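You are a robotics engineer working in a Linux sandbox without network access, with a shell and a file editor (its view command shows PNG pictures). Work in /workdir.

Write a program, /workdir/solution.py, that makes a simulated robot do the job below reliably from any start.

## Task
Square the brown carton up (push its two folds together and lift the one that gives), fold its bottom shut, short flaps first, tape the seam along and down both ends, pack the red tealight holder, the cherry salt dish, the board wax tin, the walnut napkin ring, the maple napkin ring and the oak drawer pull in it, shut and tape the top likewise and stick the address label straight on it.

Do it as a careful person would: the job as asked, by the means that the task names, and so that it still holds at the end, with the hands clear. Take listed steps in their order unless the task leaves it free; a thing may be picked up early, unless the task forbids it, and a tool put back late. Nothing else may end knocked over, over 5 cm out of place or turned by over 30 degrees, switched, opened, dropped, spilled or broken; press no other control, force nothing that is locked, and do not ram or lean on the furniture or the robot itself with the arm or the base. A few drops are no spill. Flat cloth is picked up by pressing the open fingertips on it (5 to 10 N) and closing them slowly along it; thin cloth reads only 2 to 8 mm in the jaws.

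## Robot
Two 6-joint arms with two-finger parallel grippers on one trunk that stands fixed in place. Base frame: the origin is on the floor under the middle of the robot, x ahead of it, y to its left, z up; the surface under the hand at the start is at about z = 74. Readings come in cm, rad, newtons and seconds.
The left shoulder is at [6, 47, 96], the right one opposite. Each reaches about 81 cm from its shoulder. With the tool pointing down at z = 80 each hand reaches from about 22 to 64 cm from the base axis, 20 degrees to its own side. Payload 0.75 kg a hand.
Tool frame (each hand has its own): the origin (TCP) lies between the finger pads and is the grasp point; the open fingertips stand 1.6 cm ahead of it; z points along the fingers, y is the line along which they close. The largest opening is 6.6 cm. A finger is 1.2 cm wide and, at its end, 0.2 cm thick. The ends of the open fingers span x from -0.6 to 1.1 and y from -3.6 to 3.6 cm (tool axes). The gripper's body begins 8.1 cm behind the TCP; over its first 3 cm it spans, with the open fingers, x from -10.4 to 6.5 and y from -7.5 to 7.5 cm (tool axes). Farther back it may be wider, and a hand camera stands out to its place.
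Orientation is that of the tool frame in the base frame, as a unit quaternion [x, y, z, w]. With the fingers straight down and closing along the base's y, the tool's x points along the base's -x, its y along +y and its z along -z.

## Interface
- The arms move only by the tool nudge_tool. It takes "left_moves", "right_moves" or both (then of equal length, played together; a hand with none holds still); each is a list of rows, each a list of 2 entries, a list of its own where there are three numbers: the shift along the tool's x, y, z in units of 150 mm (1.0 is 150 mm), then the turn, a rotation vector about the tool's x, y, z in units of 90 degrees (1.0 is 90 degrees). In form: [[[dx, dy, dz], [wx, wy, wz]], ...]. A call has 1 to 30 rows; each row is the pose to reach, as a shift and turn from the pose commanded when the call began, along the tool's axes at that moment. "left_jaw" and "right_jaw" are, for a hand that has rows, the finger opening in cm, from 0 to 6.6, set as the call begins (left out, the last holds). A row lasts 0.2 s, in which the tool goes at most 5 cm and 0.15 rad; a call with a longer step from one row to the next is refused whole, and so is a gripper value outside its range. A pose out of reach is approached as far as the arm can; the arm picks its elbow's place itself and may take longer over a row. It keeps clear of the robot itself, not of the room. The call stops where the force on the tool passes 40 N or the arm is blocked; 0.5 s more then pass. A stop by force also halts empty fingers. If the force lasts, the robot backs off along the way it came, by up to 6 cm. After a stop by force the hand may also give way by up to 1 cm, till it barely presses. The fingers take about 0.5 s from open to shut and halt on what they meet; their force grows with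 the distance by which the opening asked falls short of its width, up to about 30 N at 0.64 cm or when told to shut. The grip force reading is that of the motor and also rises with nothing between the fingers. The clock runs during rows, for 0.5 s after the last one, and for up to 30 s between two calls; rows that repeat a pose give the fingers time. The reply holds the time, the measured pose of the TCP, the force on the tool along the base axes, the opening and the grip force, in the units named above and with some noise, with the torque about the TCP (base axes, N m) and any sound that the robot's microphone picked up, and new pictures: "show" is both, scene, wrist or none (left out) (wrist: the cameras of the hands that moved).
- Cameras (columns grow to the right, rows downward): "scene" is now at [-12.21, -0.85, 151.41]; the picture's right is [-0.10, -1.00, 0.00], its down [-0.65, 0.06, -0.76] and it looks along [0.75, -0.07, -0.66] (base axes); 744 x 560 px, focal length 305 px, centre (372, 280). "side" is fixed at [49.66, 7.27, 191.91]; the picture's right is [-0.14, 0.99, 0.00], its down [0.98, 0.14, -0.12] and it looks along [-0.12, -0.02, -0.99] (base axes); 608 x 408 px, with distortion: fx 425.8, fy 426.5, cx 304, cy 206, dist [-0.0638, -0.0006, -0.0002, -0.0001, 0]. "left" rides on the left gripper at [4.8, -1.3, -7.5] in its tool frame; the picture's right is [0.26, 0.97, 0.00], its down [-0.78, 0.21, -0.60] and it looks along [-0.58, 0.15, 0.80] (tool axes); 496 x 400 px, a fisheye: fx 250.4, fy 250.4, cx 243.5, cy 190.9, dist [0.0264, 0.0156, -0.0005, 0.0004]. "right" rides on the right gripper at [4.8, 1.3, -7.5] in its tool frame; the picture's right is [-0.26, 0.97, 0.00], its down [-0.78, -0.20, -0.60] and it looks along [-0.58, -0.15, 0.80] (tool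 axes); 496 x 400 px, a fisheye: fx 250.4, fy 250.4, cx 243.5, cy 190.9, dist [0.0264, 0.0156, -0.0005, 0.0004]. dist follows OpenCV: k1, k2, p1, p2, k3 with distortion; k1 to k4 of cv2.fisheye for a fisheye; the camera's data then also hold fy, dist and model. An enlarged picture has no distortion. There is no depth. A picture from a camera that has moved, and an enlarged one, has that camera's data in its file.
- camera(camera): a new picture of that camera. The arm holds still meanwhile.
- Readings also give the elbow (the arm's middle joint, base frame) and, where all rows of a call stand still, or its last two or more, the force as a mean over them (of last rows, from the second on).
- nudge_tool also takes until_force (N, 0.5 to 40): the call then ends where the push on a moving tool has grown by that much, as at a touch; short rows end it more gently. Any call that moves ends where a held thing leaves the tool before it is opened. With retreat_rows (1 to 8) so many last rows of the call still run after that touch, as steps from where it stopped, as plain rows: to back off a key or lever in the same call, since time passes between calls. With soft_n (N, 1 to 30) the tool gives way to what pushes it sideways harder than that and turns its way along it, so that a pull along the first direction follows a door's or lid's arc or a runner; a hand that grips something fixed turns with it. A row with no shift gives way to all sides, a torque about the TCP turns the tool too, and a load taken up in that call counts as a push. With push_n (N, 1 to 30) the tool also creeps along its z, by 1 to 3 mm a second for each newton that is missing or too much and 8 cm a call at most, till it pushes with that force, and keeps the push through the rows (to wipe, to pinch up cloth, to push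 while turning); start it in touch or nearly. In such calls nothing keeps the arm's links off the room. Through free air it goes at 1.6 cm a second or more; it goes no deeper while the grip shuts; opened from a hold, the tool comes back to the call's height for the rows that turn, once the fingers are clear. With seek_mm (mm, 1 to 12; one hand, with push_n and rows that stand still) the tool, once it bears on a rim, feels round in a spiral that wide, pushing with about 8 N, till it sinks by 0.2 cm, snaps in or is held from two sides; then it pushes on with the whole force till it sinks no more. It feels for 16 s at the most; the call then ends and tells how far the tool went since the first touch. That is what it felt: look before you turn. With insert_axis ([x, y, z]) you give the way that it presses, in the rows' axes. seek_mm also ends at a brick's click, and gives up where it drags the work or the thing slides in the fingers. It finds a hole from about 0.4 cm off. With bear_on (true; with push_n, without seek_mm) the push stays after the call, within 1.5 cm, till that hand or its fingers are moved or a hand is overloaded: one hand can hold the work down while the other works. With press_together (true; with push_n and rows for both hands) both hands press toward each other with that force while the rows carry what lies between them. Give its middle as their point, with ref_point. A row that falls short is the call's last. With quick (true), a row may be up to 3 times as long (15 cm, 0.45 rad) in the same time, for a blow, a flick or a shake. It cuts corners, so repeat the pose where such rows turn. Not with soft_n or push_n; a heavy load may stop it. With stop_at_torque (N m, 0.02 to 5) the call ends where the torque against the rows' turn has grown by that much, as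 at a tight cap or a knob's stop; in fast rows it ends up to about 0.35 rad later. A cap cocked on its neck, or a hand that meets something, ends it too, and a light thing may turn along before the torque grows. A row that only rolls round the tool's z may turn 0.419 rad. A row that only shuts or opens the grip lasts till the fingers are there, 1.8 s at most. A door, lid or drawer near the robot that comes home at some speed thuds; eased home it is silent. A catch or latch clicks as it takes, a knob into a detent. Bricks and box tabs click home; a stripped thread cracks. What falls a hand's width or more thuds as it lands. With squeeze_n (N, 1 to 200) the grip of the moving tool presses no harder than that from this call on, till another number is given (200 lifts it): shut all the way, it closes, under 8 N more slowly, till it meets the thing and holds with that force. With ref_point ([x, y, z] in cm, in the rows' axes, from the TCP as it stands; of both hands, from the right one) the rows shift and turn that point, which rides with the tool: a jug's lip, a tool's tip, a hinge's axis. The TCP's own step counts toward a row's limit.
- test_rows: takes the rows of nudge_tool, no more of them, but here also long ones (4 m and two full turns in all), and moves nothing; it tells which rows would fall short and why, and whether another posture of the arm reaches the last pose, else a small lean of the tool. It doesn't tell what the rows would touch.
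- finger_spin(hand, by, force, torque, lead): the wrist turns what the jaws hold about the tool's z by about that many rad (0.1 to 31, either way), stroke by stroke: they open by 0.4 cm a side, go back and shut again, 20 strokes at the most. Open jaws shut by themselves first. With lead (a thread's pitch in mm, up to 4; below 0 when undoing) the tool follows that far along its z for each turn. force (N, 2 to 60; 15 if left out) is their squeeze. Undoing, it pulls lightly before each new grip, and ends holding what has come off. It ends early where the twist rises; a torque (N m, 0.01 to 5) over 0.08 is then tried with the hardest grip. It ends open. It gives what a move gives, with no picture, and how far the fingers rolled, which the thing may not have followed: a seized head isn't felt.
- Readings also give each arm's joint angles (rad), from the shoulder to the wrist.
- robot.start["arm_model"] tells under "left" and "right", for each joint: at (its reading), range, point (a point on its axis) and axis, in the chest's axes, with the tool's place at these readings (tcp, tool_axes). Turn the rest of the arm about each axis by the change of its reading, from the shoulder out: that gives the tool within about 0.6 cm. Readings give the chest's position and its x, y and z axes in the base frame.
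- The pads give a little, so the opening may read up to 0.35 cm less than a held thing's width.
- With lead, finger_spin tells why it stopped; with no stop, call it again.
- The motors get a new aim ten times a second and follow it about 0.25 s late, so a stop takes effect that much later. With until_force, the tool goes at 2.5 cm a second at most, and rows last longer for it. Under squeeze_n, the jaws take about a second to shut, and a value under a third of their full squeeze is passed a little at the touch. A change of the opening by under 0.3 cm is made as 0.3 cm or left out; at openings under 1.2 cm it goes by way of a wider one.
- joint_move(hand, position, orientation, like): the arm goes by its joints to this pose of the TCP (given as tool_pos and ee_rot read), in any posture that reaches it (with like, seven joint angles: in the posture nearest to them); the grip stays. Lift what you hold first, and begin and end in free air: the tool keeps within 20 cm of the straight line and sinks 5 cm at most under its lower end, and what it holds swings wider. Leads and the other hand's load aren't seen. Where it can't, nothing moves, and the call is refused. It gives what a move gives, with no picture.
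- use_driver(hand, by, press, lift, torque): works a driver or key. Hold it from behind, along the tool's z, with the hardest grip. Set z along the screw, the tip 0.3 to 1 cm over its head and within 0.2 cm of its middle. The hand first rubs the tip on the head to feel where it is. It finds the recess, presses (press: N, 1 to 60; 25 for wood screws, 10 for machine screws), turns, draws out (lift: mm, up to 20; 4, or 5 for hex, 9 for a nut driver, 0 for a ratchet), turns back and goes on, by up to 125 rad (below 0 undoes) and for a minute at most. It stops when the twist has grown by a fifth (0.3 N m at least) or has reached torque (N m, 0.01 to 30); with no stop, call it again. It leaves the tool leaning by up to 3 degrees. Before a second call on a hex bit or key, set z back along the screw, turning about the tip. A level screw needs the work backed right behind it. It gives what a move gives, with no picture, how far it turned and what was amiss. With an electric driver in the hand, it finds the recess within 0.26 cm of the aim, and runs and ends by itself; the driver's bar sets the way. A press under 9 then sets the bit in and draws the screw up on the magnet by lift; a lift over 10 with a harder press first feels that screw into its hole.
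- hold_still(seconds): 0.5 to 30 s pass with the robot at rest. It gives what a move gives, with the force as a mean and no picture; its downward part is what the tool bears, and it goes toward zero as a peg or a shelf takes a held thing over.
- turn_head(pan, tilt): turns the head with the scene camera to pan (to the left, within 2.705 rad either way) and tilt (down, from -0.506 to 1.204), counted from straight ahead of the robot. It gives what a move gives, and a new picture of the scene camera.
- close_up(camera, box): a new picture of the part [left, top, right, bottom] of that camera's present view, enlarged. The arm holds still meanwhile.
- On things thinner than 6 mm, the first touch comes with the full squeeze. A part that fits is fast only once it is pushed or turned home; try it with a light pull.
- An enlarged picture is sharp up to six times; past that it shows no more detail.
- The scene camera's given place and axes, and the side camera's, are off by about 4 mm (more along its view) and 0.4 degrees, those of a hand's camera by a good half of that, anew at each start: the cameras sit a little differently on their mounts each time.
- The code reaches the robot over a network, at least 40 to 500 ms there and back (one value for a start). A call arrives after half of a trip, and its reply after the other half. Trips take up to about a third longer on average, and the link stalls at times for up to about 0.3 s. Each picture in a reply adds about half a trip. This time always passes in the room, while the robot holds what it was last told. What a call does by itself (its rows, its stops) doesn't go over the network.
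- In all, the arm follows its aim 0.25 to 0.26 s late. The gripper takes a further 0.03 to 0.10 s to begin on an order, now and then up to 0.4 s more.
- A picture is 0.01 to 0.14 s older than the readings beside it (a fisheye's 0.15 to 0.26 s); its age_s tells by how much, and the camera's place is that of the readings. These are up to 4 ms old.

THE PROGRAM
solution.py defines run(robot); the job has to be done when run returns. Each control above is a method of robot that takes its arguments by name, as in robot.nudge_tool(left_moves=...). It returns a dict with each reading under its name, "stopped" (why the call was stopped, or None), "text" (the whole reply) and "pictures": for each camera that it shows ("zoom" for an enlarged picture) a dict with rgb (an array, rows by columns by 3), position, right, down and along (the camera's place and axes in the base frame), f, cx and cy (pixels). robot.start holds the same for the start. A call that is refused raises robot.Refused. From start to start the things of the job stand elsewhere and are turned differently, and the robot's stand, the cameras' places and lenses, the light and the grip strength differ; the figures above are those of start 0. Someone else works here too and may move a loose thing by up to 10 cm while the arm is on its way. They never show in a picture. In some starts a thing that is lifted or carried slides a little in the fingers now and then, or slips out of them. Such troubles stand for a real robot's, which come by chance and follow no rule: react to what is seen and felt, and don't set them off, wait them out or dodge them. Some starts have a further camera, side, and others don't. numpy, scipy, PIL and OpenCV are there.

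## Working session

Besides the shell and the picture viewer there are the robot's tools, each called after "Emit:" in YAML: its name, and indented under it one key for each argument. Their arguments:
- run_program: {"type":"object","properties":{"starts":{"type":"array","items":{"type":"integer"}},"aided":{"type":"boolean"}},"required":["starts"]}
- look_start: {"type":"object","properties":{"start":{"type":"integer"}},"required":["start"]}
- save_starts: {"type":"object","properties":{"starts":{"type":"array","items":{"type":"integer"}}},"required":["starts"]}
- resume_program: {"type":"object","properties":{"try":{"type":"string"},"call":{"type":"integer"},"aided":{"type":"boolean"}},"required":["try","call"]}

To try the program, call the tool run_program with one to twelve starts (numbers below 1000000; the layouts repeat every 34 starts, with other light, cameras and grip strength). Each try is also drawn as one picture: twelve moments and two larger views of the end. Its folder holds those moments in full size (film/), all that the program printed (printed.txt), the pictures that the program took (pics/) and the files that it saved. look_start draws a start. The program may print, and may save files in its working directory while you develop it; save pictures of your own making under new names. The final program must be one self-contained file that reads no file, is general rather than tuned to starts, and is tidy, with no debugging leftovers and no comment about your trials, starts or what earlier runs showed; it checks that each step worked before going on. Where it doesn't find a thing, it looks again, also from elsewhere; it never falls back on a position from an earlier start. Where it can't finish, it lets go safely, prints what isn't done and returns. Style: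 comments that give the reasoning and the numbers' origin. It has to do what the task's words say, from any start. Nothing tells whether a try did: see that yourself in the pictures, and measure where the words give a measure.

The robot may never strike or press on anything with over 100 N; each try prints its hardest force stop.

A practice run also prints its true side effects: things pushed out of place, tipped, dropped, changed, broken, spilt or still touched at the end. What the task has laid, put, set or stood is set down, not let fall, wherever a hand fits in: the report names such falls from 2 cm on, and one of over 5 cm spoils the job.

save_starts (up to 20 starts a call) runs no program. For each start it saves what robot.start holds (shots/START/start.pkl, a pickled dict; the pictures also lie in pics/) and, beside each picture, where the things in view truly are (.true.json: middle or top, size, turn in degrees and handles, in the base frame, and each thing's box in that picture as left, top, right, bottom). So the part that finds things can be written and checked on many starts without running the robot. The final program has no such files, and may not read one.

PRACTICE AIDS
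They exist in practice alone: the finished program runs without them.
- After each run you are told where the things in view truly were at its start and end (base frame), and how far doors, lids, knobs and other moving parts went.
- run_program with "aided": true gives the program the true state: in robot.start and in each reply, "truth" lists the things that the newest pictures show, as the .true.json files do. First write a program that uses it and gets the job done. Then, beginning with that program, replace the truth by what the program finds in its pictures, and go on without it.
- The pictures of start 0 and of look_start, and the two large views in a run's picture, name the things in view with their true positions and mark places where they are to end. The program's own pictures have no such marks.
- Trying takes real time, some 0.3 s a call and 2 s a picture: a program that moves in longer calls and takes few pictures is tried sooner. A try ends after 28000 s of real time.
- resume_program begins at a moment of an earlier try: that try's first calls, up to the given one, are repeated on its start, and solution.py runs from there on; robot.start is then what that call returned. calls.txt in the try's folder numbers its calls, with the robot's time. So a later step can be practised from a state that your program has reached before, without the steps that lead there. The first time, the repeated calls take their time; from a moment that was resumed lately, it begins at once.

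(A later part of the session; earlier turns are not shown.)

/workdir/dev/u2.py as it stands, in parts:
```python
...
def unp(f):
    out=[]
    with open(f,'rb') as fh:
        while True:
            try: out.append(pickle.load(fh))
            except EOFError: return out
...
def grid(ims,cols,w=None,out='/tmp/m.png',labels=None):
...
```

Emit:
run_program:
  starts: [3,4,12,15,17,21,26,24]
  aided: true

```text
start 3: the program ran to its end; ended at 679 s after 313 calls; force stops 0; side effects: none; picture: runs/083_start3/film.png
truly, at the start (base frame, cm): brown carton middle [33.4, 4.9, 74.2], turned -77.0 degrees; red tealight holder middle [37.6, 45.4, 76.9], turned -5.0 degrees; brown carton inside top [29.0, 3.9, 82.3], turned -77.0 degrees; cherry salt dish middle [44.7, 27.3, 76.7], turned -5.0 degrees; board wax tin middle [46.4, 44.6, 76.3], turned -5.0 degrees; walnut napkin ring middle [36.0, 28.1, 76.7], turned -5.0 degrees; maple napkin ring middle [45.5, 36.0, 76.7], turned -5.0 degrees; oak drawer pull middle [36.8, 36.8, 76.9], turned -5.0 degrees; address label middle [45.7, -47.4, 81.5], turned -115.0 degrees; order board middle [41.2, 36.4, 74.6], turned -5.0 degrees; brown carton front bottom flap middle [24.5, 2.8, 74.2], turned to 0.0 degrees (shut 90.0, open 0.0); brown carton left bottom flap middle [24.2, 5.8, 74.8], turned to 0.0 degrees (shut 90.0, open 0.0); brown carton left wall middle [32.7, 7.8, 74.8], turned to 2.0 degrees (shut 90.0, open 0.0); brown carton back bottom flap middle [28.1, -12.8, 75.1], turned to 0.0 degrees (shut 90.0, open 0.0); brown carton back wall middle [37.0, -10.7, 75.1], turned to 178.0 degrees (shut 90.0, open 0.0); brown carton left top flap middle [41.2, 9.8, 74.8], turned to 0.0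 degrees (shut 90.0, open 0.0)
truly, at the end (base frame, cm): brown carton middle [33.1, -8.8, 79.2], turned 150.0 degrees; red tealight holder middle [39.5, 2.8, 76.2], turned 57.0 degrees; brown carton inside top [37.2, -1.8, 74.8], turned 150.0 degrees; cherry salt dish middle [36.6, -5.3, 76.1], turned -13.0 degrees; board wax tin middle [46.3, 44.7, 76.3], turned -5.0 degrees; walnut napkin ring middle [35.9, 28.1, 76.7], turned -5.0 degrees; maple napkin ring middle [45.5, 36.0, 76.7], turned -5.0 degrees; oak drawer pull middle [36.8, 36.8, 76.9], turned -5.0 degrees; address label middle [45.7, -47.4, 81.5], turned -115.0 degrees; order board middle [41.1, 36.4, 74.6], turned -5.0 degrees; label feeder middle [48.7, -48.8, 77.7], turned -115.0 degrees; red tape gun middle [42.2, -29.3, 76.9], turned -3.0 degrees; brown carton front top flap middle [31.5, -11.5, 87.0], turned to -48.1 degrees (shut 90.0, open 0.0); brown carton back top flap middle [43.0, 7.9, 87.0], turned to -48.5 degrees (shut 90.0, open 0.0); brown carton back wall middle [41.4, 5.2, 79.2], turned to 89.5 degrees (shut 90.0, open 0.0); brown carton back bottom flap middle [39.4, 1.7, 74.2], turned to 90.2 degrees (shut 90.0, open 0.0)
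truly, parts that move: brown carton front bottom flap turns from 90 (shut) to 0 (open) degrees: 0 at the start, -3.2 to 90.5 on the way, 90.2 at the end; brown carton left bottom flap turns from 90 (shut) to 0 (open) degrees: 0 at the start, 0 to 146.7 on the way, 89.9 at the end; brown carton left wall turns from 90 (shut) to 0 (open) degrees: 2 at the start, 2 to 135 on the way, 90.5 at the end; brown carton back bottom flap turns from 90 (shut) to 0 (open) degrees: 0 at the start, -6.5 to 90.5 on the way, 90.2 at the end; brown carton back wall turns from 90 (shut) to 0 (open) degrees: 178 at the start, 45 to 178 on the way, 89.5 at the end; brown carton left top flap turns from 90 (shut) to 0 (open) degrees: 0 at the start, 0 to 1.5 on the way, 1.2 at the end; brown carton front top flap turns from 90 (shut) to 0 (open) degrees: 0 at the start, -86.3 to 1.4 on the way, -48.1 at the end; brown carton back top flap turns from 90 (shut) to 0 (open) degrees: 0 at the start, -87 to 1 on the way, -48.5 at the end

start 4: the program ran to its end; ended at 919 s after 411 calls; force stops 0; side effects: none; picture: runs/083_start4/film.png
truly, at the start (base frame, cm): red tealight holder middle [35.0, 35.7, 76.9], turned 107.0 degrees; brown carton inside top [40.0, 14.5, 82.3], turned -106.0 degrees; cherry salt dish middle [49.2, 49.1, 76.7], turned 107.0 degrees; board wax tin middle [32.5, 44.2, 76.3], turned 107.0 degrees; walnut napkin ring middle [51.7, 40.7, 76.7], turned 107.0 degrees; maple napkin ring middle [40.8, 46.6, 76.7], turned 107.0 degrees; oak drawer pull middle [43.3, 38.2, 76.9], turned 107.0 degrees; address label middle [49.7, -41.0, 81.5], turned -90.0 degrees; brown carton back bottom flap middle [31.1, 0.4, 75.1], turned to 0.0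 degrees (shut 90.0, open 0.0); brown carton back wall middle [39.9, -2.1, 75.1], turned to 178.0 degrees (shut 90.0, open 0.0); brown carton front bottom flap middle [35.5, 15.8, 74.2], turned to 0.0 degrees (shut 90.0, open 0.0); brown carton back top flap middle [48.7, -4.6, 75.1], turned to 0.0 degrees (shut 90.0, open 0.0); brown carton left bottom flap middle [36.6, 18.6, 74.8], turned to 0.0 degrees (shut 90.0, open 0.0); brown carton left wall middle [45.1, 16.2, 74.8], turned to 2.0 degrees (shut 90.0, open 0.0); order board middle [42.1, 42.4, 74.6], turned 107.0 degrees; brown carton front top flap middle [53.0, 10.8, 74.2], turned to 0.0 degrees (shut 90.0, open 0.0)
truly, at the end (base frame, cm): brown carton middle [33.4, -8.5, 79.2], turned 149.0 degrees; red tealight holder middle [39.4, 3.0, 76.2], turned 149.0 degrees; brown carton inside top [37.5, -1.4, 74.8], turned 149.0 degrees; cherry salt dish middle [36.8, -5.6, 76.1], turned 103.0 degrees; board wax tin middle [33.5, 5.3, 75.9], turned 106.0 degrees; walnut napkin ring middle [46.8, -3.0, 76.2], turned 137.0 degrees; maple napkin ring middle [43.3, -8.9, 76.2], turned 105.0 degrees; oak drawer pull middle [28.2, 0.3, 76.5], turned 105.0 degrees; address label middle [35.5, -4.8, 84.5], turned 60.0 degrees; order board middle [42.1, 42.4, 74.6], turned 107.0 degrees; label feeder middle [53.0, -41.0, 77.7], turned -90.0 degrees; red tape gun middle [44.7, -27.1, 76.9], turned 0.0 degrees; brown carton front top flap middle [35.4, -5.0, 84.3], turned to 90.3 degrees (shut 90.0, open 0.0)
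truly, parts that move: brown carton back bottom flap turns from 90 (shut) to 0 (open) degrees: 0 at the start, -5 to 90.5 on the way, 90 at the end; brown carton back wall turns from 90 (shut) to 0 (open) degrees: 178 at the start, 45 to 178 on the way, 89.6 at the end; brown carton front bottom flap turns from 90 (shut) to 0 (open) degrees: 0 at the start, -4 to 90.5 on the way, 90 at the end; brown carton back top flap turns from 90 (shut) to 0 (open) degrees: 0 at the start, -86.8 to 90.3 on the way, 90.2 at the end; brown carton left bottom flap turns from 90 (shut) to 0 (open) degrees: 0 at the start, 0 to 150.3 on the way, 89.7 at the end; brown carton left wall turns from 90 (shut) to 0 (open) degrees: 2 at the start, 2 to 135 on the way, 90.4 at the end; brown carton front top flap turns from 90 (shut) to 0 (open) degrees: 0 at the start, -85.2 to 90.3 on the way, 90.3 at the end; brown carton left top flap turns from 90 (shut) to 0 (open) degrees: 0 at the start, 0 to 141.1 on the way, 90 at the end

start 12: the program ran to its end; ended at 1201 s after 495 calls; force stops 0; side effects: none; picture: runs/083_start12/film.png
truly, at the start (base frame, cm): brown carton middle [47.0, -4.0, 74.2], turned -90.0 degrees; red tealight holder middle [63.2, 30.4, 76.9], turned -114.0 degrees; brown carton inside top [42.5, -4.0, 82.3], turned -90.0 degrees; cherry salt dish middle [43.8, 29.4, 76.7], turned -114.0 degrees; board wax tin middle [59.7, 22.4, 76.3], turned -114.0 degrees; walnut napkin ring middle [47.3, 37.4, 76.7], turned -114.0 degrees; maple napkin ring middle [51.7, 25.9, 76.7], turned -114.0 degrees; oak drawer pull middle [55.3, 33.9, 76.9], turned -114.0 degrees; address label middle [54.7, -56.0, 81.5], turned -90.0 degrees;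 brown carton left bottom flap middle [38.3, -1.0, 74.8], turned to 0.0 degrees (shut 90.0, open 0.0); brown carton front bottom flap middle [37.9, -4.0, 74.2], turned to 0.0 degrees (shut 90.0, open 0.0); brown carton back bottom flap middle [37.9, -20.0, 75.1], turned to 0.0 degrees (shut 90.0, open 0.0); brown carton left wall middle [47.0, -1.0, 74.8], turned to 2.0 degrees (shut 90.0, open 0.0); order board middle [53.5, 29.9, 74.6], turned -114.0 degrees; brown carton back wall middle [47.0, -20.0, 75.1], turned to 178.0 degrees (shut 90.0, open 0.0); brown carton left top flap middle [55.7, -1.0, 74.8], turned to 0.0 degrees (shut 90.0, open 0.0)
truly, at the end (base frame, cm): brown carton middle [34.0, -8.6, 79.2], turned 152.0 degrees; red tealight holder middle [39.8, 3.1, 76.2], turned -116.0 degrees; brown carton inside top [37.9, -1.4, 74.8], turned 152.0 degrees; cherry salt dish middle [36.8, -5.1, 76.0], turned -112.0 degrees; board wax tin middle [33.3, 5.7, 75.9], turned 3.0 degrees; walnut napkin ring middle [47.1, -2.5, 76.2], turned -104.0 degrees; maple napkin ring middle [44.0, -8.4, 76.2], turned -103.0 degrees; oak drawer pull middle [28.5, 0.1, 76.5], turned -75.0 degrees; address label middle [35.7, -4.9, 84.5], turned 65.0 degrees; red tape gun middle [48.2, -42.0, 76.9], turned -1.0 degrees; order board middle [53.5, 29.9, 74.6], turned -114.0 degrees; label feeder middle [58.0, -56.0, 77.7], turned -90.0 degrees; brown carton front top flap middle [35.9, -5.0, 84.3], turned to 90.3 degrees (shut 90.0, open 0.0)
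truly, parts that move: brown carton left bottom flap turns from 90 (shut) to 0 (open) degrees: 0 at the start, 0 to 150.6 on the way, 89.7 at the end; brown carton front bottom flap turns from 90 (shut) to 0 (open) degrees: 0 at the start, -3.5 to 90.3 on the way, 90 at the end; brown carton back bottom flap turns from 90 (shut) to 0 (open) degrees: 0 at the start, -5.4 to 90.4 on the way, 90 at the end; brown carton left wall turns from 90 (shut) to 0 (open) degrees: 2 at the start, 2 to 135 on the way, 89.6 at the end; brown carton back wall turns from 90 (shut) to 0 (open) degrees: 178 at the start, 45 to 178 on the way, 90.4 at the end; brown carton left top flap turns from 90 (shut) to 0 (open) degrees: 0 at the start, 0 to 141.3 on the way, 90 at the end; brown carton front top flap turns from 90 (shut) to 0 (open) degrees: 0 at the start, -86.3 to 90.3 on the way, 90.3 at the end; brown carton back top flap turns from 90 (shut) to 0 (open) degrees: 0 at the start, -87.9 to 90.3 on the way, 90.2 at the end

start 15: the program ran to its end; ended at 749 s after 313 calls; force stops 0; side effects: none; picture: runs/083_start15/film.png
truly, at the start (base frame, cm): brown carton middle [40.7, -3.5, 74.2], turned -71.0 degrees; red tealight holder middle [40.6, 21.8, 76.9], turned 92.0 degrees; brown carton inside top [36.5, -5.0, 82.3], turned -71.0 degrees; cherry salt dish middle [57.6, 31.2, 76.7], turned 92.0 degrees; board wax tin middle [40.2, 30.5, 76.3], turned 92.0 degrees; walnut napkin ring middle [58.0, 22.5, 76.7], turned 92.0 degrees; maple napkin ring middle [48.9, 30.9, 76.7], turned 92.0 degrees; oak drawer pull middle [49.3, 22.1, 76.9], turned 92.0 degrees; address label middle [50.1, -60.8, 81.5], turned -73.0 degrees; brown carton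 left bottom flap middle [31.4, -3.6, 74.8], turned to 0.0 degrees (shut 90.0, open 0.0); brown carton front bottom flap middle [32.1, -6.5, 74.2], turned to 0.0 degrees (shut 90.0, open 0.0); order board middle [49.1, 26.5, 74.6], turned 92.0 degrees; brown carton left wall middle [39.7, -0.7, 74.8], turned to 2.0 degrees (shut 90.0, open 0.0); brown carton back bottom flap middle [37.3, -21.6, 75.1], turned to 0.0 degrees (shut 90.0, open 0.0); brown carton left top flap middle [48.0, 2.2, 74.8], turned to 0.0 degrees (shut 90.0, open 0.0); brown carton front top flap middle [49.3, -0.5, 74.2], turned to 0.0 degrees (shut 90.0, open 0.0)
truly, at the end (base frame, cm): brown carton middle [35.9, -10.5, 79.2], turned 148.0 degrees; red tealight holder middle [42.0, 1.3, 76.3], turned 63.0 degrees; brown carton inside top [40.2, -3.5, 74.8], turned 148.0 degrees; cherry salt dish middle [38.5, -7.3, 75.9], turned 92.0 degrees; board wax tin middle [36.1, 3.2, 75.9], turned 92.0 degrees; walnut napkin ring middle [58.3, 22.4, 76.7], turned 93.0 degrees; maple napkin ring middle [48.9, 30.9, 76.7], turned 92.0 degrees; oak drawer pull middle [49.3, 22.1, 76.9], turned 92.0 degrees; address label middle [50.1, -60.8, 81.5], turned -73.0 degrees; order board middle [49.1, 26.5, 74.6], turned 92.0 degrees; brown carton back top flap middle [45.9, 6.0, 87.1], turned to -47.1 degrees (shut 90.0, open 0.0); brown carton back wall middle [44.4, 3.5, 79.2], turned to 90.4 degrees (shut 90.0, open 0.0); brown carton back bottom flap middle [42.3, 0.0, 74.2], turned to 90.2 degrees (shut 90.0, open 0.0); brown carton left bottom flap middle [46.2, -7.2, 74.6], turned to 89.9 degrees (shut 90.0, open 0.0); brown carton right bottom flap middle [34.1, 0.2, 74.6], turned to 89.9 degrees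 (shut 90.0, open 0.0); brown carton left wall middle [49.7, -9.3, 79.2], turned to 89.6 degrees (shut 90.0, open 0.0)
truly, parts that move: brown carton left bottom flap turns from 90 (shut) to 0 (open) degrees: 0 at the start, 0 to 149.2 on the way, 89.9 at the end; brown carton front bottom flap turns from 90 (shut) to 0 (open) degrees: 0 at the start, -1.8 to 90.4 on the way, 90.2 at the end; brown carton left wall turns from 90 (shut) to 0 (open) degrees: 2 at the start, 2 to 135 on the way, 89.6 at the end; brown carton back bottom flap turns from 90 (shut) to 0 (open) degrees: 0 at the start, -5.3 to 90.4 on the way, 90.2 at the end; brown carton left top flap turns from 90 (shut) to 0 (open) degrees: 0 at the start, 0 to 0 on the way, 0 at the end; brown carton front top flap turns from 90 (shut) to 0 (open) degrees: 0 at the start, -84.5 to 1.3 on the way, -46.9 at the end; brown carton back wall turns from 90 (shut) to 0 (open) degrees: 178 at the start, 45 to 178 on the way, 90.4 at the end; brown carton back top flap turns from 90 (shut) to 0 (open) degrees: 0 at the start, -85.8 to 1.1 on the way, -47.1 at the end

start 17: the program ran to its end; ended at 911 s after 419 calls; force stops 0; side effects: none; picture: runs/083_start17/film.png
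truly, at the start (base frame, cm): brown carton middle [43.3, 11.4, 74.2], turned -79.0 degrees; red tealight holder middle [50.3, 50.2, 76.9], turned -37.0 degrees; brown carton inside top [38.9, 10.5, 82.3], turned -79.0 degrees; cherry salt dish middle [46.7, 31.0, 76.7], turned -37.0 degrees; board wax tin middle [57.3, 44.8, 76.3], turned -37.0 degrees; walnut napkin ring middle [39.7, 36.4, 76.7], turned -37.0 degrees; maple napkin ring middle [52.0, 37.9, 76.7], turned -37.0 degrees; oak drawer pull middle [45.0, 43.3, 76.9], turned -37.0 degrees; address label middle [42.5, -42.5, 81.5], turned -108.0 degrees; order board middle [48.5, 40.6, 74.6], turned -37.0 degrees; brown carton back bottom flap middle [37.5, -6.1, 75.1], turned to 0.0 degrees (shut 90.0, open 0.0); brown carton front bottom flap middle [34.4, 9.6, 74.2], turned to 0.0 degrees (shut 90.0, open 0.0); brown carton left bottom flap middle [34.2, 12.7, 74.8], turned to 0.0 degrees (shut 90.0, open 0.0); brown carton left wall middle [42.7, 14.4, 74.8], turned to 2.0 degrees (shut 90.0, open 0.0); brown carton left top flap middle [51.3, 16.1, 74.8], turned to 0.0 degrees (shut 90.0, open 0.0); brown carton back wall middle [46.4, -4.3, 75.1], turned to 178.0 degrees (shut 90.0, open 0.0)
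truly, at the end (base frame, cm): brown carton middle [32.9, -8.9, 79.2], turned 150.0 degrees; red tealight holder middle [38.8, 2.4, 76.2], turned -28.0 degrees; brown carton inside top [37.0, -1.8, 74.8], turned 150.0 degrees; cherry salt dish middle [35.9, -6.6, 76.0], turned -45.0 degrees; board wax tin middle [32.9, 4.8, 75.9], turned -25.0 degrees; walnut napkin ring middle [46.3, -3.3, 76.2], turned -17.0 degrees; maple napkin ring middle [42.8, -9.2, 76.2], turned -39.0 degrees; oak drawer pull middle [27.7, -0.1, 76.5], turned -40.0 degrees; address label middle [35.0, -5.4, 84.5], turned 59.0 degrees; label feeder middle [45.6, -43.6, 77.7], turned -108.0 degrees; order board middle [48.5, 40.7, 74.6], turned -37.0 degrees; red tape gun middle [42.7, -21.9, 76.9], turned -9.0 degrees; brown carton front top flap middle [34.9, -5.4, 84.3], turned to 90.3 degrees (shut 90.0, open 0.0)
truly, parts that move: brown carton back bottom flap turns from 90 (shut) to 0 (open) degrees: 0 at the start, -5.9 to 90.5 on the way, 90 at the end; brown carton front bottom flap turns from 90 (shut) to 0 (open) degrees: 0 at the start, -4.7 to 90.5 on the way, 90 at the end; brown carton left bottom flap turns from 90 (shut) to 0 (open) degrees: 0 at the start, 0 to 150.8 on the way, 89.7 at the end; brown carton left wall turns from 90 (shut) to 0 (open) degrees: 2 at the start, 2 to 135 on the way, 90.6 at the end; brown carton left top flap turns from 90 (shut) to 0 (open) degrees: 0 at the start, 0 to 140.7 on the way, 90 at the end; brown carton back wall turns from 90 (shut) to 0 (open) degrees: 178 at the start, 45 to 178 on the way, 89.4 at the end; brown carton front top flap turns from 90 (shut) to 0 (open) degrees: 0 at the start, -86.4 to 90.3 on the way, 90.3 at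 the end; brown carton right bottom flap turns from 90 (shut) to 0 (open) degrees: -0 at the start, -0 to 158.2 on the way, 89.8 at the end

start 21: the program ran to its end; ended at 1018 s after 453 calls; force stops 0; side effects: none; picture: runs/083_start21/film.png
truly, at the start (base frame, cm): brown carton middle [38.0, -4.9, 74.2], turned -64.0 degrees; red tealight holder middle [66.1, 24.7, 76.9], turned -108.0 degrees; brown carton inside top [34.0, -6.9, 82.3], turned -64.0 degrees; cherry salt dish middle [46.9, 21.7, 76.7], turned -108.0 degrees; board wax tin middle [63.4, 16.3, 76.3], turned -108.0 degrees; walnut napkin ring middle [49.6, 30.1, 76.7], turned -108.0 degrees; maple napkin ring middle [55.1, 19.0, 76.7], turned -108.0 degrees; oak drawer pull middle [57.9, 27.4, 76.9], turned -108.0 degrees; address label middle [43.0, -56.5, 81.5], turned -94.0 degrees; brown carton left bottom flap middle [28.8, -6.1, 74.8], turned to 0.0 degrees (shut 90.0, open 0.0); brown carton front bottom flap middle [29.8, -9.0, 74.2], turned to 0.0 degrees (shut 90.0, open 0.0); brown carton left wall middle [36.6, -2.2, 74.8], turned to 2.0 degrees (shut 90.0, open 0.0); order board middle [56.5, 23.2, 74.6], turned -108.0 degrees; brown carton back bottom flap middle [36.9, -23.3, 75.1], turned to 0.0 degrees (shut 90.0, open 0.0); brown carton back wall middle [45.0, -19.3, 75.1], turned to 178.0 degrees (shut 90.0, open 0.0); brown carton left top flap middle [44.5, 1.6, 74.8], turned to 0.0 degrees (shut 90.0, open 0.0)
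truly, at the end (base frame, cm): brown carton middle [31.7, -8.5, 79.2], turned 151.0 degrees; red tealight holder middle [36.6, 2.7, 76.3], turned -117.0 degrees; brown carton inside top [35.7, -1.4, 74.8], turned 151.0 degrees; cherry salt dish middle [34.9, -5.7, 76.0], turned -112.0 degrees; board wax tin middle [31.3, 4.9, 75.9], turned 40.0 degrees; walnut napkin ring middle [45.1, -2.6, 76.2], turned -99.0 degrees; maple napkin ring middle [41.7, -8.5, 76.2], turned -119.0 degrees; oak drawer pull middle [26.4, 0.1, 76.5], turned -29.0 degrees; address label middle [33.4, -5.1, 84.5], turned 63.0 degrees; red tape gun middle [42.0, -38.6, 76.9], turned 2.0 degrees; label feeder middle [46.3, -56.8, 77.7], turned -94.0 degrees; brown carton front top flap middle [33.7, -5.0, 84.3], turned to 90.3 degrees (shut 90.0, open 0.0)
truly, parts that move: brown carton left bottom flap turns from 90 (shut) to 0 (open) degrees: 0 at the start, 0 to 152.7 on the way, 89.7 at the end; brown carton front bottom flap turns from 90 (shut) to 0 (open) degrees: 0 at the start, -5.4 to 90.5 on the way, 90 at the end; brown carton left wall turns from 90 (shut) to 0 (open) degrees: 2 at the start, 2 to 135 on the way, 90.6 at the end; brown carton back bottom flap turns from 90 (shut) to 0 (open) degrees: 0 at the start, -6 to 90.5 on the way, 90 at the end; brown carton back wall turns from 90 (shut) to 0 (open) degrees: 178 at the start, 45 to 178 on the way, 89.4 at the end; brown carton left top flap turns from 90 (shut) to 0 (open) degrees: 0 at the start, 0 to 140.5 on the way, 90 at the end; brown carton front top flap turns from 90 (shut) to 0 (open) degrees: 0 at the start, -86.4 to 90.3 on the way, 90.3 at the end; brown carton back top flap turns from 90 (shut) to 0 (open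) degrees: 0 at the start, -86.7 to 90.3 on the way, 90.2 at the end

start 26: the program ran to its end; ended at 754 s after 343 calls; force stops 0; side effects: none; picture: runs/083_start26/film.png
truly, at the start (base frame, cm): brown carton middle [47.0, 4.2, 74.2], turned -84.0 degrees; red tealight holder middle [51.6, 27.1, 76.9], turned 100.0 degrees; brown carton inside top [42.5, 3.7, 82.3], turned -84.0 degrees; cherry salt dish middle [67.2, 38.7, 76.7], turned 100.0 degrees; board wax tin middle [50.1, 35.8, 76.3], turned 100.0 degrees; walnut napkin ring middle [68.7, 30.0, 76.7], turned 100.0 degrees; maple napkin ring middle [58.7, 37.2, 76.7], turned 100.0 degrees; oak drawer pull middle [60.1, 28.6, 76.9], turned 100.0 degrees; address label middle [55.6, -47.8, 81.5], turned -76.0 degrees; order board middle [59.4, 32.9, 74.6], turned 100.0 degrees; brown carton back bottom flap middle [39.7, -12.7, 75.1], turned to 0.0 degrees (shut 90.0, open 0.0); brown carton front bottom flap middle [37.9, 3.2, 74.2], turned to 0.0 degrees (shut 90.0, open 0.0); brown carton left bottom flap middle [38.0, 6.2, 74.8], turned to 0.0 degrees (shut 90.0, open 0.0); brown carton left wall middle [46.6, 7.2, 74.8], turned to 2.0 degrees (shut 90.0, open 0.0); brown carton back wall middle [48.8, -11.7, 75.1], turned to 178.0 degrees (shut 90.0, open 0.0); brown carton left top flap middle [55.3, 8.2, 74.8], turned to 0.0 degrees (shut 90.0, open 0.0)
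truly, at the end (base frame, cm): brown carton middle [35.5, -7.1, 87.1], turned -31.0 degrees; red tealight holder middle [51.6, 27.2, 76.9], turned 99.0 degrees; brown carton inside top [39.7, 0.0, 91.6], turned -31.0 degrees; cherry salt dish middle [67.2, 38.7, 76.7], turned 100.0 degrees; board wax tin middle [50.1, 35.8, 76.3], turned 100.0 degrees; walnut napkin ring middle [68.7, 30.0, 76.7], turned 100.0 degrees; maple napkin ring middle [58.7, 37.2, 76.7], turned 100.0 degrees; oak drawer pull middle [60.1, 28.6, 76.9], turned 100.0 degrees; address label middle [55.6, -47.8, 81.5], turned -76.0 degrees; brown carton left wall middle [30.1, 5.7, 87.1], turned to 89.5 degrees (shut 90.0, open 0.0); brown carton left bottom flap middle [33.6, 3.6, 91.8], turned to 90.4 degrees (shut 90.0, open 0.0); label feeder middle [58.8, -47.0, 77.7], turned -76.0 degrees; red tape gun middle [52.1, -28.4, 76.9], turned -7.0 degrees; brown carton front bottom flap middle [37.6, -3.6, 92.2], turned to 90.3 degrees (shut 90.0, open 0.0)
truly, parts that move: brown carton back bottom flap turns from 90 (shut) to 0 (open) degrees: 0 at the start, -5.2 to 90.3 on the way, 90.3 at the end; brown carton front bottom flap turns from 90 (shut) to 0 (open) degrees: 0 at the start, -2.4 to 90.3 on the way, 90.3 at the end; brown carton left bottom flap turns from 90 (shut) to 0 (open) degrees: 0 at the start, 0 to 153.7 on the way, 90.4 at the end; brown carton left wall turns from 90 (shut) to 0 (open) degrees: 2 at the start, 2 to 135 on the way, 89.5 at the end; brown carton back wall turns from 90 (shut) to 0 (open) degrees: 178 at the start, 45 to 178 on the way, 90.5 at the end; brown carton left top flap turns from 90 (shut) to 0 (open) degrees: 0 at the start, 0 to 1 on the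 way, 1 at the end; brown carton front top flap turns from 90 (shut) to 0 (open) degrees: 0 at the start, 0 to 1.5 on the way, 1.5 at the end; brown carton right bottom flap turns from 90 (shut) to 0 (open) degrees: -0 at the start, -0 to 147.6 on the way, 90 at the end

start 24: the program ran to its end; ended at 1037 s after 426 calls; force stops 0; side effects: none; picture: runs/083_start24/film.png
truly, at the start (base frame, cm): brown carton middle [36.1, 13.1, 74.2], turned -107.0 degrees; red tealight holder middle [36.4, 35.4, 76.9], turned 138.0 degrees; brown carton inside top [31.8, 14.4, 82.3], turned -107.0 degrees; cherry salt dish middle [41.5, 54.2, 76.7], turned 138.0 degrees; board wax tin middle [29.8, 41.3, 76.3], turned 138.0 degrees; walnut napkin ring middle [48.0, 48.3, 76.7], turned 138.0 degrees; maple napkin ring middle [35.7, 47.7, 76.7], turned 138.0 degrees; oak drawer pull middle [42.2, 41.8, 76.9], turned 138.0 degrees; address label middle [41.5, -43.4, 81.5], turned -79.0 degrees; brown carton back wall middle [31.3, -2.2, 75.1], turned to 178.0 degrees (shut 90.0, open 0.0); brown carton back bottom flap middle [22.6, 0.5, 75.1], turned to 0.0 degrees (shut 90.0, open 0.0); brown carton back top flap middle [40.0, -4.9, 75.1], turned to 0.0 degrees (shut 90.0, open 0.0); brown carton front bottom flap middle [27.3, 15.8, 74.2], turned to 0.0 degrees (shut 90.0, open 0.0); brown carton left wall middle [36.9, 16.0, 74.8], turned to 2.0 degrees (shut 90.0, open 0.0); brown carton left bottom flap middle [28.6, 18.6, 74.8], turned to 0.0 degrees (shut 90.0, open 0.0); brown carton front top flap middle [44.8, 10.4, 74.2], turned to 0.0 degrees (shut 90.0, open 0.0)
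truly, at the end (base frame, cm): brown carton middle [34.7, -8.2, 79.2], turned 149.0 degrees; red tealight holder middle [41.2, 3.2, 76.2], turned 153.0 degrees; brown carton inside top [38.9, -1.2, 74.8], turned 149.0 degrees; cherry salt dish middle [37.9, -4.7, 76.0], turned 135.0 degrees; board wax tin middle [34.7, 5.4, 75.9], turned 136.0 degrees; walnut napkin ring middle [48.0, -2.8, 76.2], turned 133.0 degrees; maple napkin ring middle [44.4, -9.0, 76.2], turned 133.0 degrees; oak drawer pull middle [29.5, 0.6, 76.5], turned 137.0 degrees; address label middle [36.9, -4.5, 84.5], turned 59.0 degrees; order board middle [38.9, 44.8, 74.6], turned 138.0 degrees; label feeder middle [44.7, -42.8, 77.7], turned -79.0 degrees; red tape gun middle [36.0, -22.1, 76.9], turned -7.0 degrees
truly, parts that move: brown carton back wall turns from 90 (shut) to 0 (open) degrees: 178 at the start, 45 to 178 on the way, 90.3 at the end; brown carton back bottom flap turns from 90 (shut) to 0 (open) degrees: 0 at the start, -5.6 to 90.5 on the way, 90 at the end; brown carton back top flap turns from 90 (shut) to 0 (open) degrees: 0 at the start, -86.5 to 90.3 on the way, 90.2 at the end; brown carton front bottom flap turns from 90 (shut) to 0 (open) degrees: 0 at the start, -3.3 to 90.4 on the way, 90 at the end; brown carton left wall turns from 90 (shut) to 0 (open) degrees: 2 at the start, 2 to 96.6 on the way, 89.7 at the end; brown carton left bottom flap turns from 90 (shut) to 0 (open) degrees: 0 at the start, 0 to 151.9 on the way, 89.7 at the end; brown carton front top flap turns from 90 (shut) to 0 (open) degrees: 0 at the start, -87.6 to 90.3 on the way, 90.3 at the end; brown carton left top flap turns from 90 (shut) to 0 (open) degrees: 0 at the start, 0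 to 141.2 on the way, 90 at the end
```

```bash
cd /workdir
dev/LL 083 'RETRY|TROUBLE|stopped|out of reach|  tape |  label \[|Error' 190
```

```text
#### runs/083_start3
  tape [13 12 13] [6 5 5 4 4 3 3 2 2 2 2 2] [9 7 8]
RETRY [275] the left hand can't reach [33.  4. 79.] ['run', 'pack', 'put', 'go', 'move']
RETRY [294] the left hand can't reach [33.  4. 79.] ['run', 'pack', 'put', 'go', 'move']
RETRY [313] the left hand can't reach [33.  4. 79.] ['run', 'pack', 'put', 'go', 'move']
TROUBLE [313] the left hand can't reach [33.  4. 79.] ['run', 'pack', 'put', 'go']
#### runs/083_start4
  tape [12 12 12] [8 7 7 6 6 5 5 4 4 4 4 5] [ 9  8 -8]
  tape [11 11 10] [8 7 6 6 5 5 5 5 4 4 4 4] [6 6 7]
  label [ 35.3  -4.9 149.5] 0.91 off 0.4
#### runs/083_start12
  tape [12 12 13] [7 6 5 6 5 5 4 4 4 4 4 4] [ 8  8 -7]
  tape [12 10 10] [-2 -2 -2 -3 -3 -3  5  5  5  4  4  4] [-9 -9  8]
RETRY [385] tape is missing on the seam and the near end ['seal', 'run', 'inspect']
  tape [12 11 11] [7 7 6 6 5 5 5 5 5 4 4 5] [9 8 7]
  label [ 35.3  -4.9 154.6] 0.81 off 3.0
#### runs/083_start15
  tape [13 12 12] [7 6 6 6 5 5 5 4 4 4 4 4] [ 9  9 -8]
RETRY [270] the left hand can't reach [48. -4. 79.] ['run', 'pack', 'put', 'go', 'move']
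RETRY [292] the left hand can't reach [47. -5. 79.] ['run', 'pack', 'put', 'go', 'move']
RETRY [313] the left hand can't reach [47. -5. 79.] ['run', 'pack', 'put', 'go', 'move']
TROUBLE [313] the left hand can't reach [47. -5. 79.] ['run', 'pack', 'put', 'go']
#### runs/083_start17
  tape [13 13 13] [7 6 6 5 5 4 4 4 4 3 3 4] [11 11 -7]
  tape [12 11 11] [7 7 6 6 5 5 5 4 4 4 4 5] [6 5 6]
  label [ 35.1  -5.2 149.4] 0.92 off -0.2
#### runs/083_start21
  tape [13 12 12] [7 6 6 5 5 5 4 4 4 3 3 3] [ 8  8 -7]
  [231] stopped: stopped in row 5 (left hand): the held thing left the tool; the commanded pose is now the measured one
RETRY [231] stopped in row 5 (left hand): the held thing left the tool; the commanded pose is now the measured one ['run', 'pack', 'go', 'move', 'move']
  [257] stopped: stopped in row 5 (left hand): the held thing left the tool; the commanded pose is now the measured one
RETRY [257] stopped in row 5 (left hand): the held thing left the tool; the commanded pose is now the measured one ['run', 'pack', 'go', 'move', 'move']
  tape [12 11 12] [7 7 6 6 6 6 5 5 5 4 4 4] [5 5 6]
  label [ 33.4  -5.  153.1] 0.86 off 2.5
#### runs/083_start24
  tape [13 11 13] [5 5 4 3 3 3 3 2 2 2 2 4] [ 8  8 -7]
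  tape [12 10 11] [5 4 3 3 3 2 2 2 2 2 2 3] [8 7 8]
  label [ 36.5  -4.7 148.1] 0.80 off -0.4
#### runs/083_start26
  tape [13 13 13] [-3 -6 -6 -5 -5 -4 -3 -3 -1  0  2  3] [-7 10 -7]
RETRY [190] tape is missing on the seam and the near end ['seal', 'run', 'inspect']
  tape [13 13 13] [-3 -6 -6 -5 -5 -4 -3 -3 -2  0  2  3] [11 10 -8]
RETRY [263] tape is missing on the seam ['seal', 'run', 'inspect']
  tape [13 12 12] [-2 -6 -5 -5 -5 -4 -3 -3 -1  0  2  3] [10 10 -7]
RETRY [343] tape is missing on the seam ['seal', 'run', 'inspect']
TROUBLE [343] tape is missing on the seam ['seal', 'run', 'inspect']
```

```bash
cd /workdir; python3 - <<'EOF'
import sys; sys.path.insert(0,'/workdir/dev')
from u2 import *
ims=[];lab=[]
for r in ('083_start4','083_start12','083_start26'):
    V=unp(f'/workdir/runs/{r}/views.pkl')
    sel=[v for v in V if v['tag'] in('taped','far leg','label stuck')]
    if r=='083_start4': sel=sel[:2]+sel[2:3]+sel[-1:]
    elif r=='083_start12': sel=[v for v in sel if v['tag']=='taped'][1:]+sel[-1:]
    else: sel=[v for v in sel if v['tag']=='taped'][:2]
    for v in sel: ims.append(v['rgb']); lab.append(f"{r[4:]} {v['n']} {v['tag']}")
grid(ims,3,400,labels=lab)
EOF
```

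```text
(no output)
```

View /tmp/m.png

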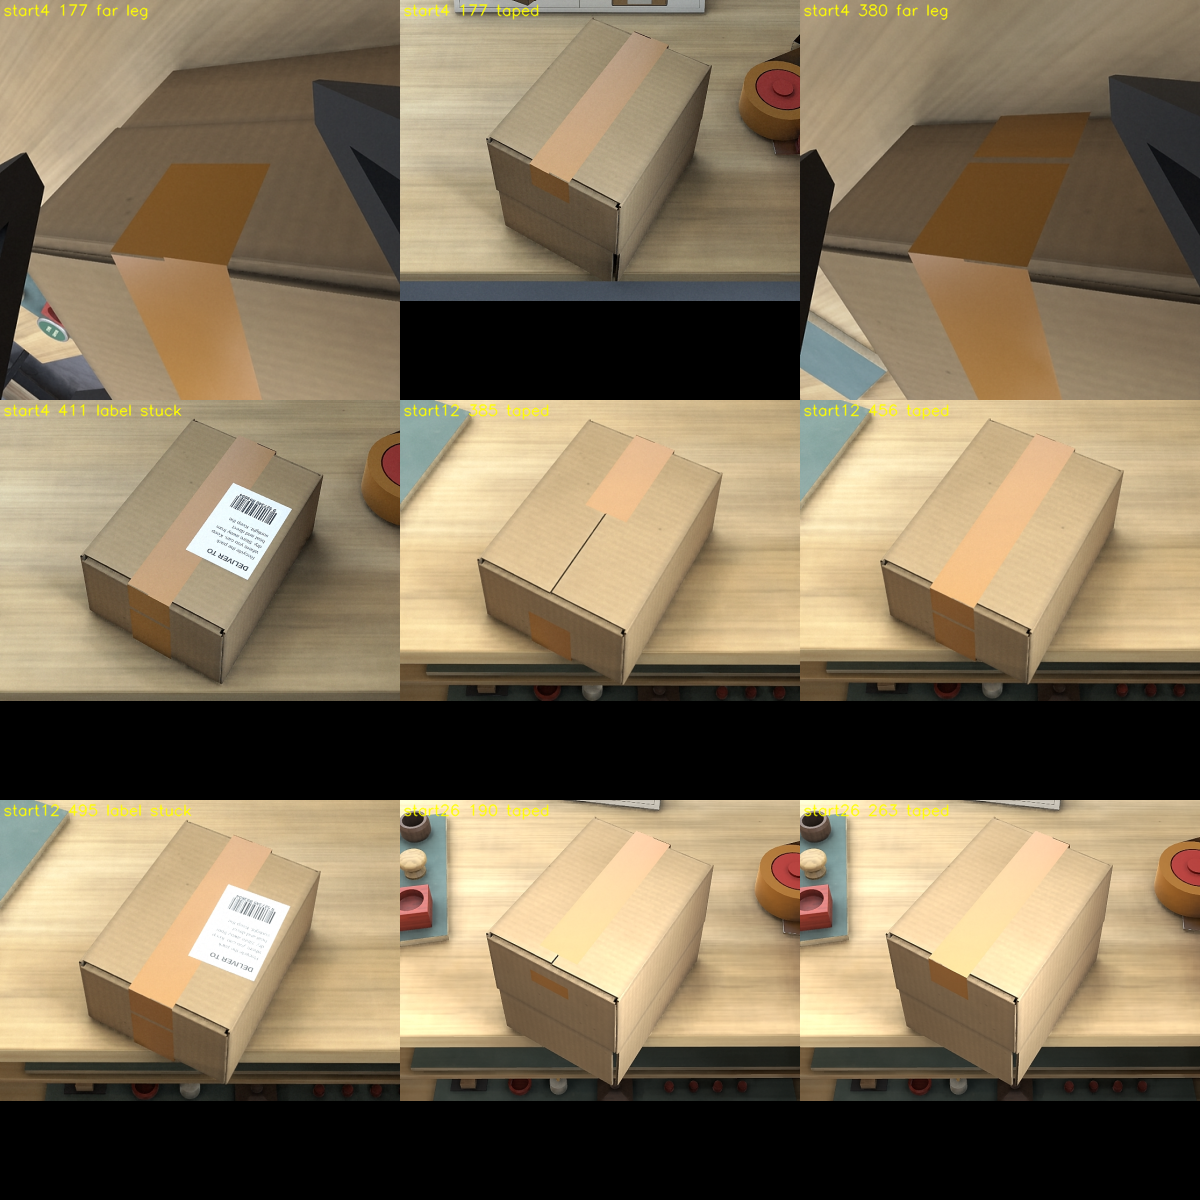

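```bash
cd /workdir; grep -E "^\s+\[[0-9]+\] \(" runs/083_start3/log.txt | cut -c1-165 | head -16; echo; for r in 4 12 15 17 21 24 26; do echo "## $r"; grep -E "\(-12.6, -(1.8, 48, -5.5|5.5)" runs/083_start$r/log.txt | cut -c1-150; done
```

```text
  [154] (14.1, -5, 94, 0, 0): roller 13.9,-0.0,-5.1 rigid 14.3,0.1,-5.3 p95 lean 3 lag 0.1,-0.1,-0.4 w 2.16  f90 b90 C 34.7,-1.0,13.1 y-31 
  [155] (12.6, -5, 105, 0, 0): roller 12.6,-0.1,-4.8 rigid 12.8,0.1,-5.0 p105 lean 3 lag 0.1,-0.1,-0.1 w 2.16 rip f90 b90 C 34.7,-1.0,13.1 y-31 
  [156] (12.6, -5, 105, 5.5, 0): roller 12.9,0.6,-4.9 rigid 10.8,1.1,-3.7 p106 lean 3 lag 0.4,-0.6,-0.2 w 2.32  f90 b90 C 34.7,-1.0,13.1 y-31 
  [157] (12.6, -3, 105, 5.5, 0): roller 12.7,0.7,-2.8 rigid 10.6,1.2,-1.6 p107 lean 2 lag 0.4,-0.6,-0.2 w 2.35 rip f90 b90 C 34.7,-1.0,13.1 y-31 
  [158] (12.6, -0.8, 105, 5.5, 0): roller 12.8,0.9,-0.6 rigid 10.6,1.4,0.7 p106 lean 3 lag 0.4,-0.5,-0.1 w 2.35 rip f90 b90 C 34.7,-1.0,13.1 y-31 
  [161] (8.3, 2.6, 90, 0, 0): roller 8.6,0.7,2.2 rigid 8.4,0.6,2.4 p90 lean 4 lag 0.1,-0.0,-0.3 w 2.16  f90 b90 C 34.7,-1.0,13.1 y-31 
  [162] (8.3, 1.35, 90, 0, 8): roller 9.1,0.1,1.4 rigid 8.9,0.2,1.6 p87 lean 3 lag -0.1,-0.0,0.3 w 2.16 rip f90 b90 C 34.7,-1.0,13.1 y-31 
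  [163] (6.5, 1.35, 88, 0, 8): roller 7.5,-0.1,1.5 rigid 7.8,-0.0,1.6 p86 lean 4 lag 0.1,-0.4,0.3 w 2.16  f90 b90 C 34.7,-1.0,13.1 y-31 
  [167] (1.5, 1.35, 83, 0, 8): roller 2.2,0.2,1.4 rigid 2.1,0.2,1.6 p82 lean 3 lag 0.1,-0.3,0.2 w 2.16 rip,rip f90 b90 C 34.6,-1.1,13.1 y-31 
  [168] (-4, 1.35, 77, 0, 8): roller -3.5,0.4,1.4 rigid -3.7,0.7,1.5 p77 lean 3 lag 0.5,-0.2,0.1 w 2.16 rip,rip f90 b90 C 34.6,-1.2,13.1 y-31 
  [171] (-9.4, 1.35, 72, 0, 8): roller -9.2,0.3,1.4 rigid -9.3,0.7,1.5 p73 lean 2 lag 0.5,-0.1,0.1 w 2.16 rip,rip f90 b90 C 34.6,-1.2,13.1 y-31 
  [172] (-14, 2.3, 58, 0, 0): roller -13.5,0.2,2.6 rigid -13.6,0.5,2.6 p57 lean 3 lag 0.2,-0.1,0.2 w 2.16  f90 b90 C 34.6,-1.3,13.1 y-31 
  [173] (-12.6, -1.8, 48, 0, 0): roller -12.8,0.2,-1.8 rigid -12.8,0.7,-1.7 p49 lean 3 lag -0.1,-0.0,0.1 w 2.16  f90 b90 C 34.6,-1.3,13.1 y-31 
  [176] (-12.6, -1.8, 48, -5.5, 0): roller -12.8,-0.1,-1.8 rigid -11.0,0.6,-0.4 p47 lean 2 lag -0.6,0.1,-0.3 w 2.32 rip f90 b90 C 34.6,-1.3,13.1 y-31 
  [179] (-12.6, -5.5, 48, -5.5, 0): roller -12.6,-0.6,-5.1 rigid -10.2,1.1,-3.3 p47 lean -1 lag -0.4,0.0,0.1 w 2.39 rip,rip f90 b90 C 34.6,-1.3,13.1 y-31 
  [182] (-14.6, -4, 55, 0, 0): roller -15.9,-0.2,-4.7 rigid -14.8,0.3,-4.1 p59 lean 2 lag -0.2,-0.1,-0.1 w 2.25 snap f90 b90 C 34.6,-1.3,13.1 y-31 

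## 4
  [153] (-12.6, -1.8, 48, -5.5, 0): roller -12.7,-0.5,-2.0 rigid -10.4,0.1,0.0 p49 lean 5 lag -0.0,0.1,-0.0 w 2.45  f90 b90 C 34.9,-1.0,13.1 y-31 
  [156] (-12.6, -5.5, 48, -5.5, 0): roller -12.6,-1.3,-5.3 rigid -9.8,0.5,-2.8 p48 lean 2 lag 0.0,0.0,0.3 w 2.53 snap,rip,snap f90 b90 C 34.9,-1.0,13.
  [356] (-12.6, -1.8, 48, -5.5, 0): roller -12.9,-0.9,-2.0 rigid -10.5,0.1,0.0 p49 lean 4 lag -0.1,0.1,-0.0 w 2.44  f90 b90 C 37.5,-1.4,5.2 y-31 
  [359] (-12.6, -5.5, 48, -5.5, 0): roller -12.7,-1.7,-5.4 rigid -10.0,0.5,-3.0 p48 lean 2 lag -0.1,0.1,0.2 w 2.5 rip,snap f90 b90 C 37.5,-1.4,5.2 y-3
## 12
  [166] (-12.6, -1.8, 48, -5.5, 0): roller -12.7,-0.0,-1.7 rigid -10.9,0.0,-0.0 p48 lean 9 lag -0.3,0.0,-0.0 w 2.41  f90 b90 C 35.3,-1.0,13.1 y-34 
  [169] (-12.6, -5.5, 48, -5.5, 0): roller -12.9,-1.3,-5.5 rigid -10.3,0.9,-3.0 p49 lean 4 lag -0.0,0.1,0.2 w 2.49 rip,snap f90 b90 C 35.3,-1.1,13.1 y
  [361] (-12.6, -1.8, 48, -5.5, 0): roller -12.6,0.9,-2.4 rigid -11.0,-0.4,-0.1 p49 lean 13 lag -0.4,-0.1,-0.0 w 2.41  f90 b90 C 38.0,-1.1,5.2 y-30 
  [364] (-12.6, -5.5, 48, -5.5, 0): roller -12.7,0.5,-5.7 rigid -11.2,0.8,-3.1 p47 lean 11 lag -0.8,0.3,0.3 w 2.44  f90 b90 C 38.0,-1.2,5.2 y-30 
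  [433] (-12.6, -1.8, 48, -5.5, 0): roller -12.7,-0.2,-2.3 rigid -11.2,0.0,-0.3 p48 lean 7 lag -0.4,0.1,-0.2 w 2.41  f90 b90 C 37.8,-1.4,5.2 y-28 
  [436] (-12.6, -5.5, 48, -5.5, 0): roller -12.7,-1.1,-5.6 rigid -10.8,0.6,-3.3 p48 lean 4 lag -0.4,0.2,0.1 w 2.49 rip,snap f90 b90 C 37.8,-1.4,5.2 y-
## 15
  [166] (-12.6, -1.8, 48, -5.5, 0): roller -12.5,-1.2,-2.3 rigid -10.3,0.1,-0.1 p49 lean 2 lag 0.1,-0.1,-0.1 w 2.5  f90 b90 C 34.9,-1.1,13.1 y-30 
  [169] (-12.6, -5.5, 48, -5.5, 0): roller -12.8,-1.9,-5.6 rigid -9.9,0.7,-2.8 p50 lean -1 lag 0.0,0.0,0.4 w 2.55 snap,rip,snap f90 b90 C 34.9,-1.1,13
## 17
  [170] (-12.6, -1.8, 48, -5.5, 0): roller -12.8,0.6,-1.6 rigid -11.0,0.4,-0.2 p48 lean 7 lag -0.6,0.1,-0.1 w 2.35 rip f90 b90 C 34.6,-1.2,13.1 y-29 
  [173] (-12.6, -5.5, 48, -5.5, 0): roller -12.8,-0.5,-5.1 rigid -10.3,1.1,-3.0 p48 lean 3 lag -0.3,0.1,0.3 w 2.46 rip,snap f90 b90 C 34.6,-1.2,13.1 y
  [364] (-12.6, -1.8, 48, -5.5, 0): roller -12.7,-0.4,-1.6 rigid -10.9,0.4,-0.2 p47 lean 0 lag -0.5,0.0,-0.1 w 2.35 rip f90 b90 C 37.0,-1.9,5.2 y-30 
  [367] (-12.6, -5.5, 48, -5.5, 0): roller -12.8,-0.4,-5.0 rigid -10.5,0.8,-3.3 p47 lean -0 lag -0.5,0.1,0.1 w 2.38 rip,snap,rip f90 b90 C 37.0,-1.9,5
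## 21
  [172] (-12.6, -1.8, 48, -5.5, 0): roller -12.8,0.3,-1.9 rigid -11.0,0.3,-0.2 p48 lean 7 lag -0.4,0.1,-0.1 w 2.38 rip f90 b90 C 35.0,-1.4,13.1 y-30 
  [175] (-12.6, -5.5, 48, -5.5, 0): roller -12.5,-0.7,-5.0 rigid -10.3,0.9,-2.8 p47 lean 3 lag -0.3,0.2,0.4 w 2.46 snap f90 b90 C 35.0,-1.4,13.1 y-30 
  [390] (-12.6, -1.8, 48, -5.5, 0): roller -12.9,-0.6,-1.9 rigid -10.8,0.4,-0.1 p49 lean -0 lag -0.3,0.1,-0.0 w 2.38 rip f90 b90 C 35.6,-1.4,5.2 y-29 
  [393] (-12.6, -5.5, 48, -5.5, 0): roller -12.7,-1.0,-5.3 rigid -10.3,0.9,-3.3 p48 lean -2 lag -0.3,0.1,0.1 w 2.42 rip,snap f90 b90 C 35.7,-1.4,5.2 y
## 24
  [166] (-12.6, -1.8, 48, -5.5, 0): roller -12.7,0.7,-1.8 rigid -11.4,0.0,-0.2 p47 lean 4 lag -0.8,0.1,-0.1 w 2.32 rip f90 b90 C 34.7,-1.1,13.1 y-31 
  [169] (-12.6, -5.5, 48, -5.5, 0): roller -12.6,-0.0,-5.2 rigid -10.6,0.6,-3.1 p47 lean 1 lag -0.6,0.0,0.3 w 2.4 snap,rip,snap f90 b90 C 34.7,-1.1,13
  [363] (-12.6, -1.8, 48, -5.5, 0): roller -12.8,-0.2,-1.6 rigid -11.0,-0.2,-0.2 p47 lean 2 lag -0.6,0.1,-0.1 w 2.33 rip f90 b90 C 38.8,-1.0,5.2 y-31 
  [366] (-12.6, -5.5, 48, -5.5, 0): roller -12.7,-0.4,-5.0 rigid -10.4,0.4,-3.2 p46 lean 1 lag -0.6,0.1,0.0 w 2.39 rip,rip f90 b90 C 38.8,-1.0,5.2 y-3
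## 26
  [166] (-12.6, -1.8, 48, -5.5, 0): roller -12.7,-0.1,-1.9 rigid -10.6,0.9,-0.2 p48 lean 1 lag -0.4,0.2,-0.2 w 2.38  f90 b90 C 39.7,-0.4,13.1 y-31 
  [169] (-12.6, -5.5, 48, -5.5, 0): roller -12.7,-1.0,-5.3 rigid -9.7,1.3,-3.0 p49 lean -2 lag -0.2,0.1,0.2 w 2.47 snap,rip,snap f90 b90 C 39.7,-0.4,1
  [239] (-12.6, -1.8, 48, -5.5, 0): roller -12.8,-0.0,-1.9 rigid -10.4,1.0,-0.1 p49 lean 1 lag -0.2,0.2,-0.1 w 2.39  f90 b90 C 39.7,-0.2,13.1 y-31 
  [242] (-12.6, -5.5, 48, -5.5, 0): roller -12.7,-1.0,-5.1 rigid -9.7,1.2,-2.8 p48 lean -1 lag -0.2,0.0,0.3 w 2.48 rip,snap f90 b90 C 39.7,-0.2,13.1 y
  [319] (-12.6, -1.8, 48, -5.5, 0): roller -12.7,-0.3,-1.8 rigid -10.2,0.8,0.1 p49 lean 1 lag -0.3,0.0,-0.0 w 2.41  f90 b90 C 39.6,-0.1,13.1 y-31 
  [322] (-12.6, -5.5, 48, -5.5, 0): roller -12.6,-0.8,-5.0 rigid -9.5,1.2,-2.8 p48 lean -1 lag -0.1,0.1,0.4 w 2.48 rip,snap f90 b90 C 39.6,-0.1,13.1 y
```

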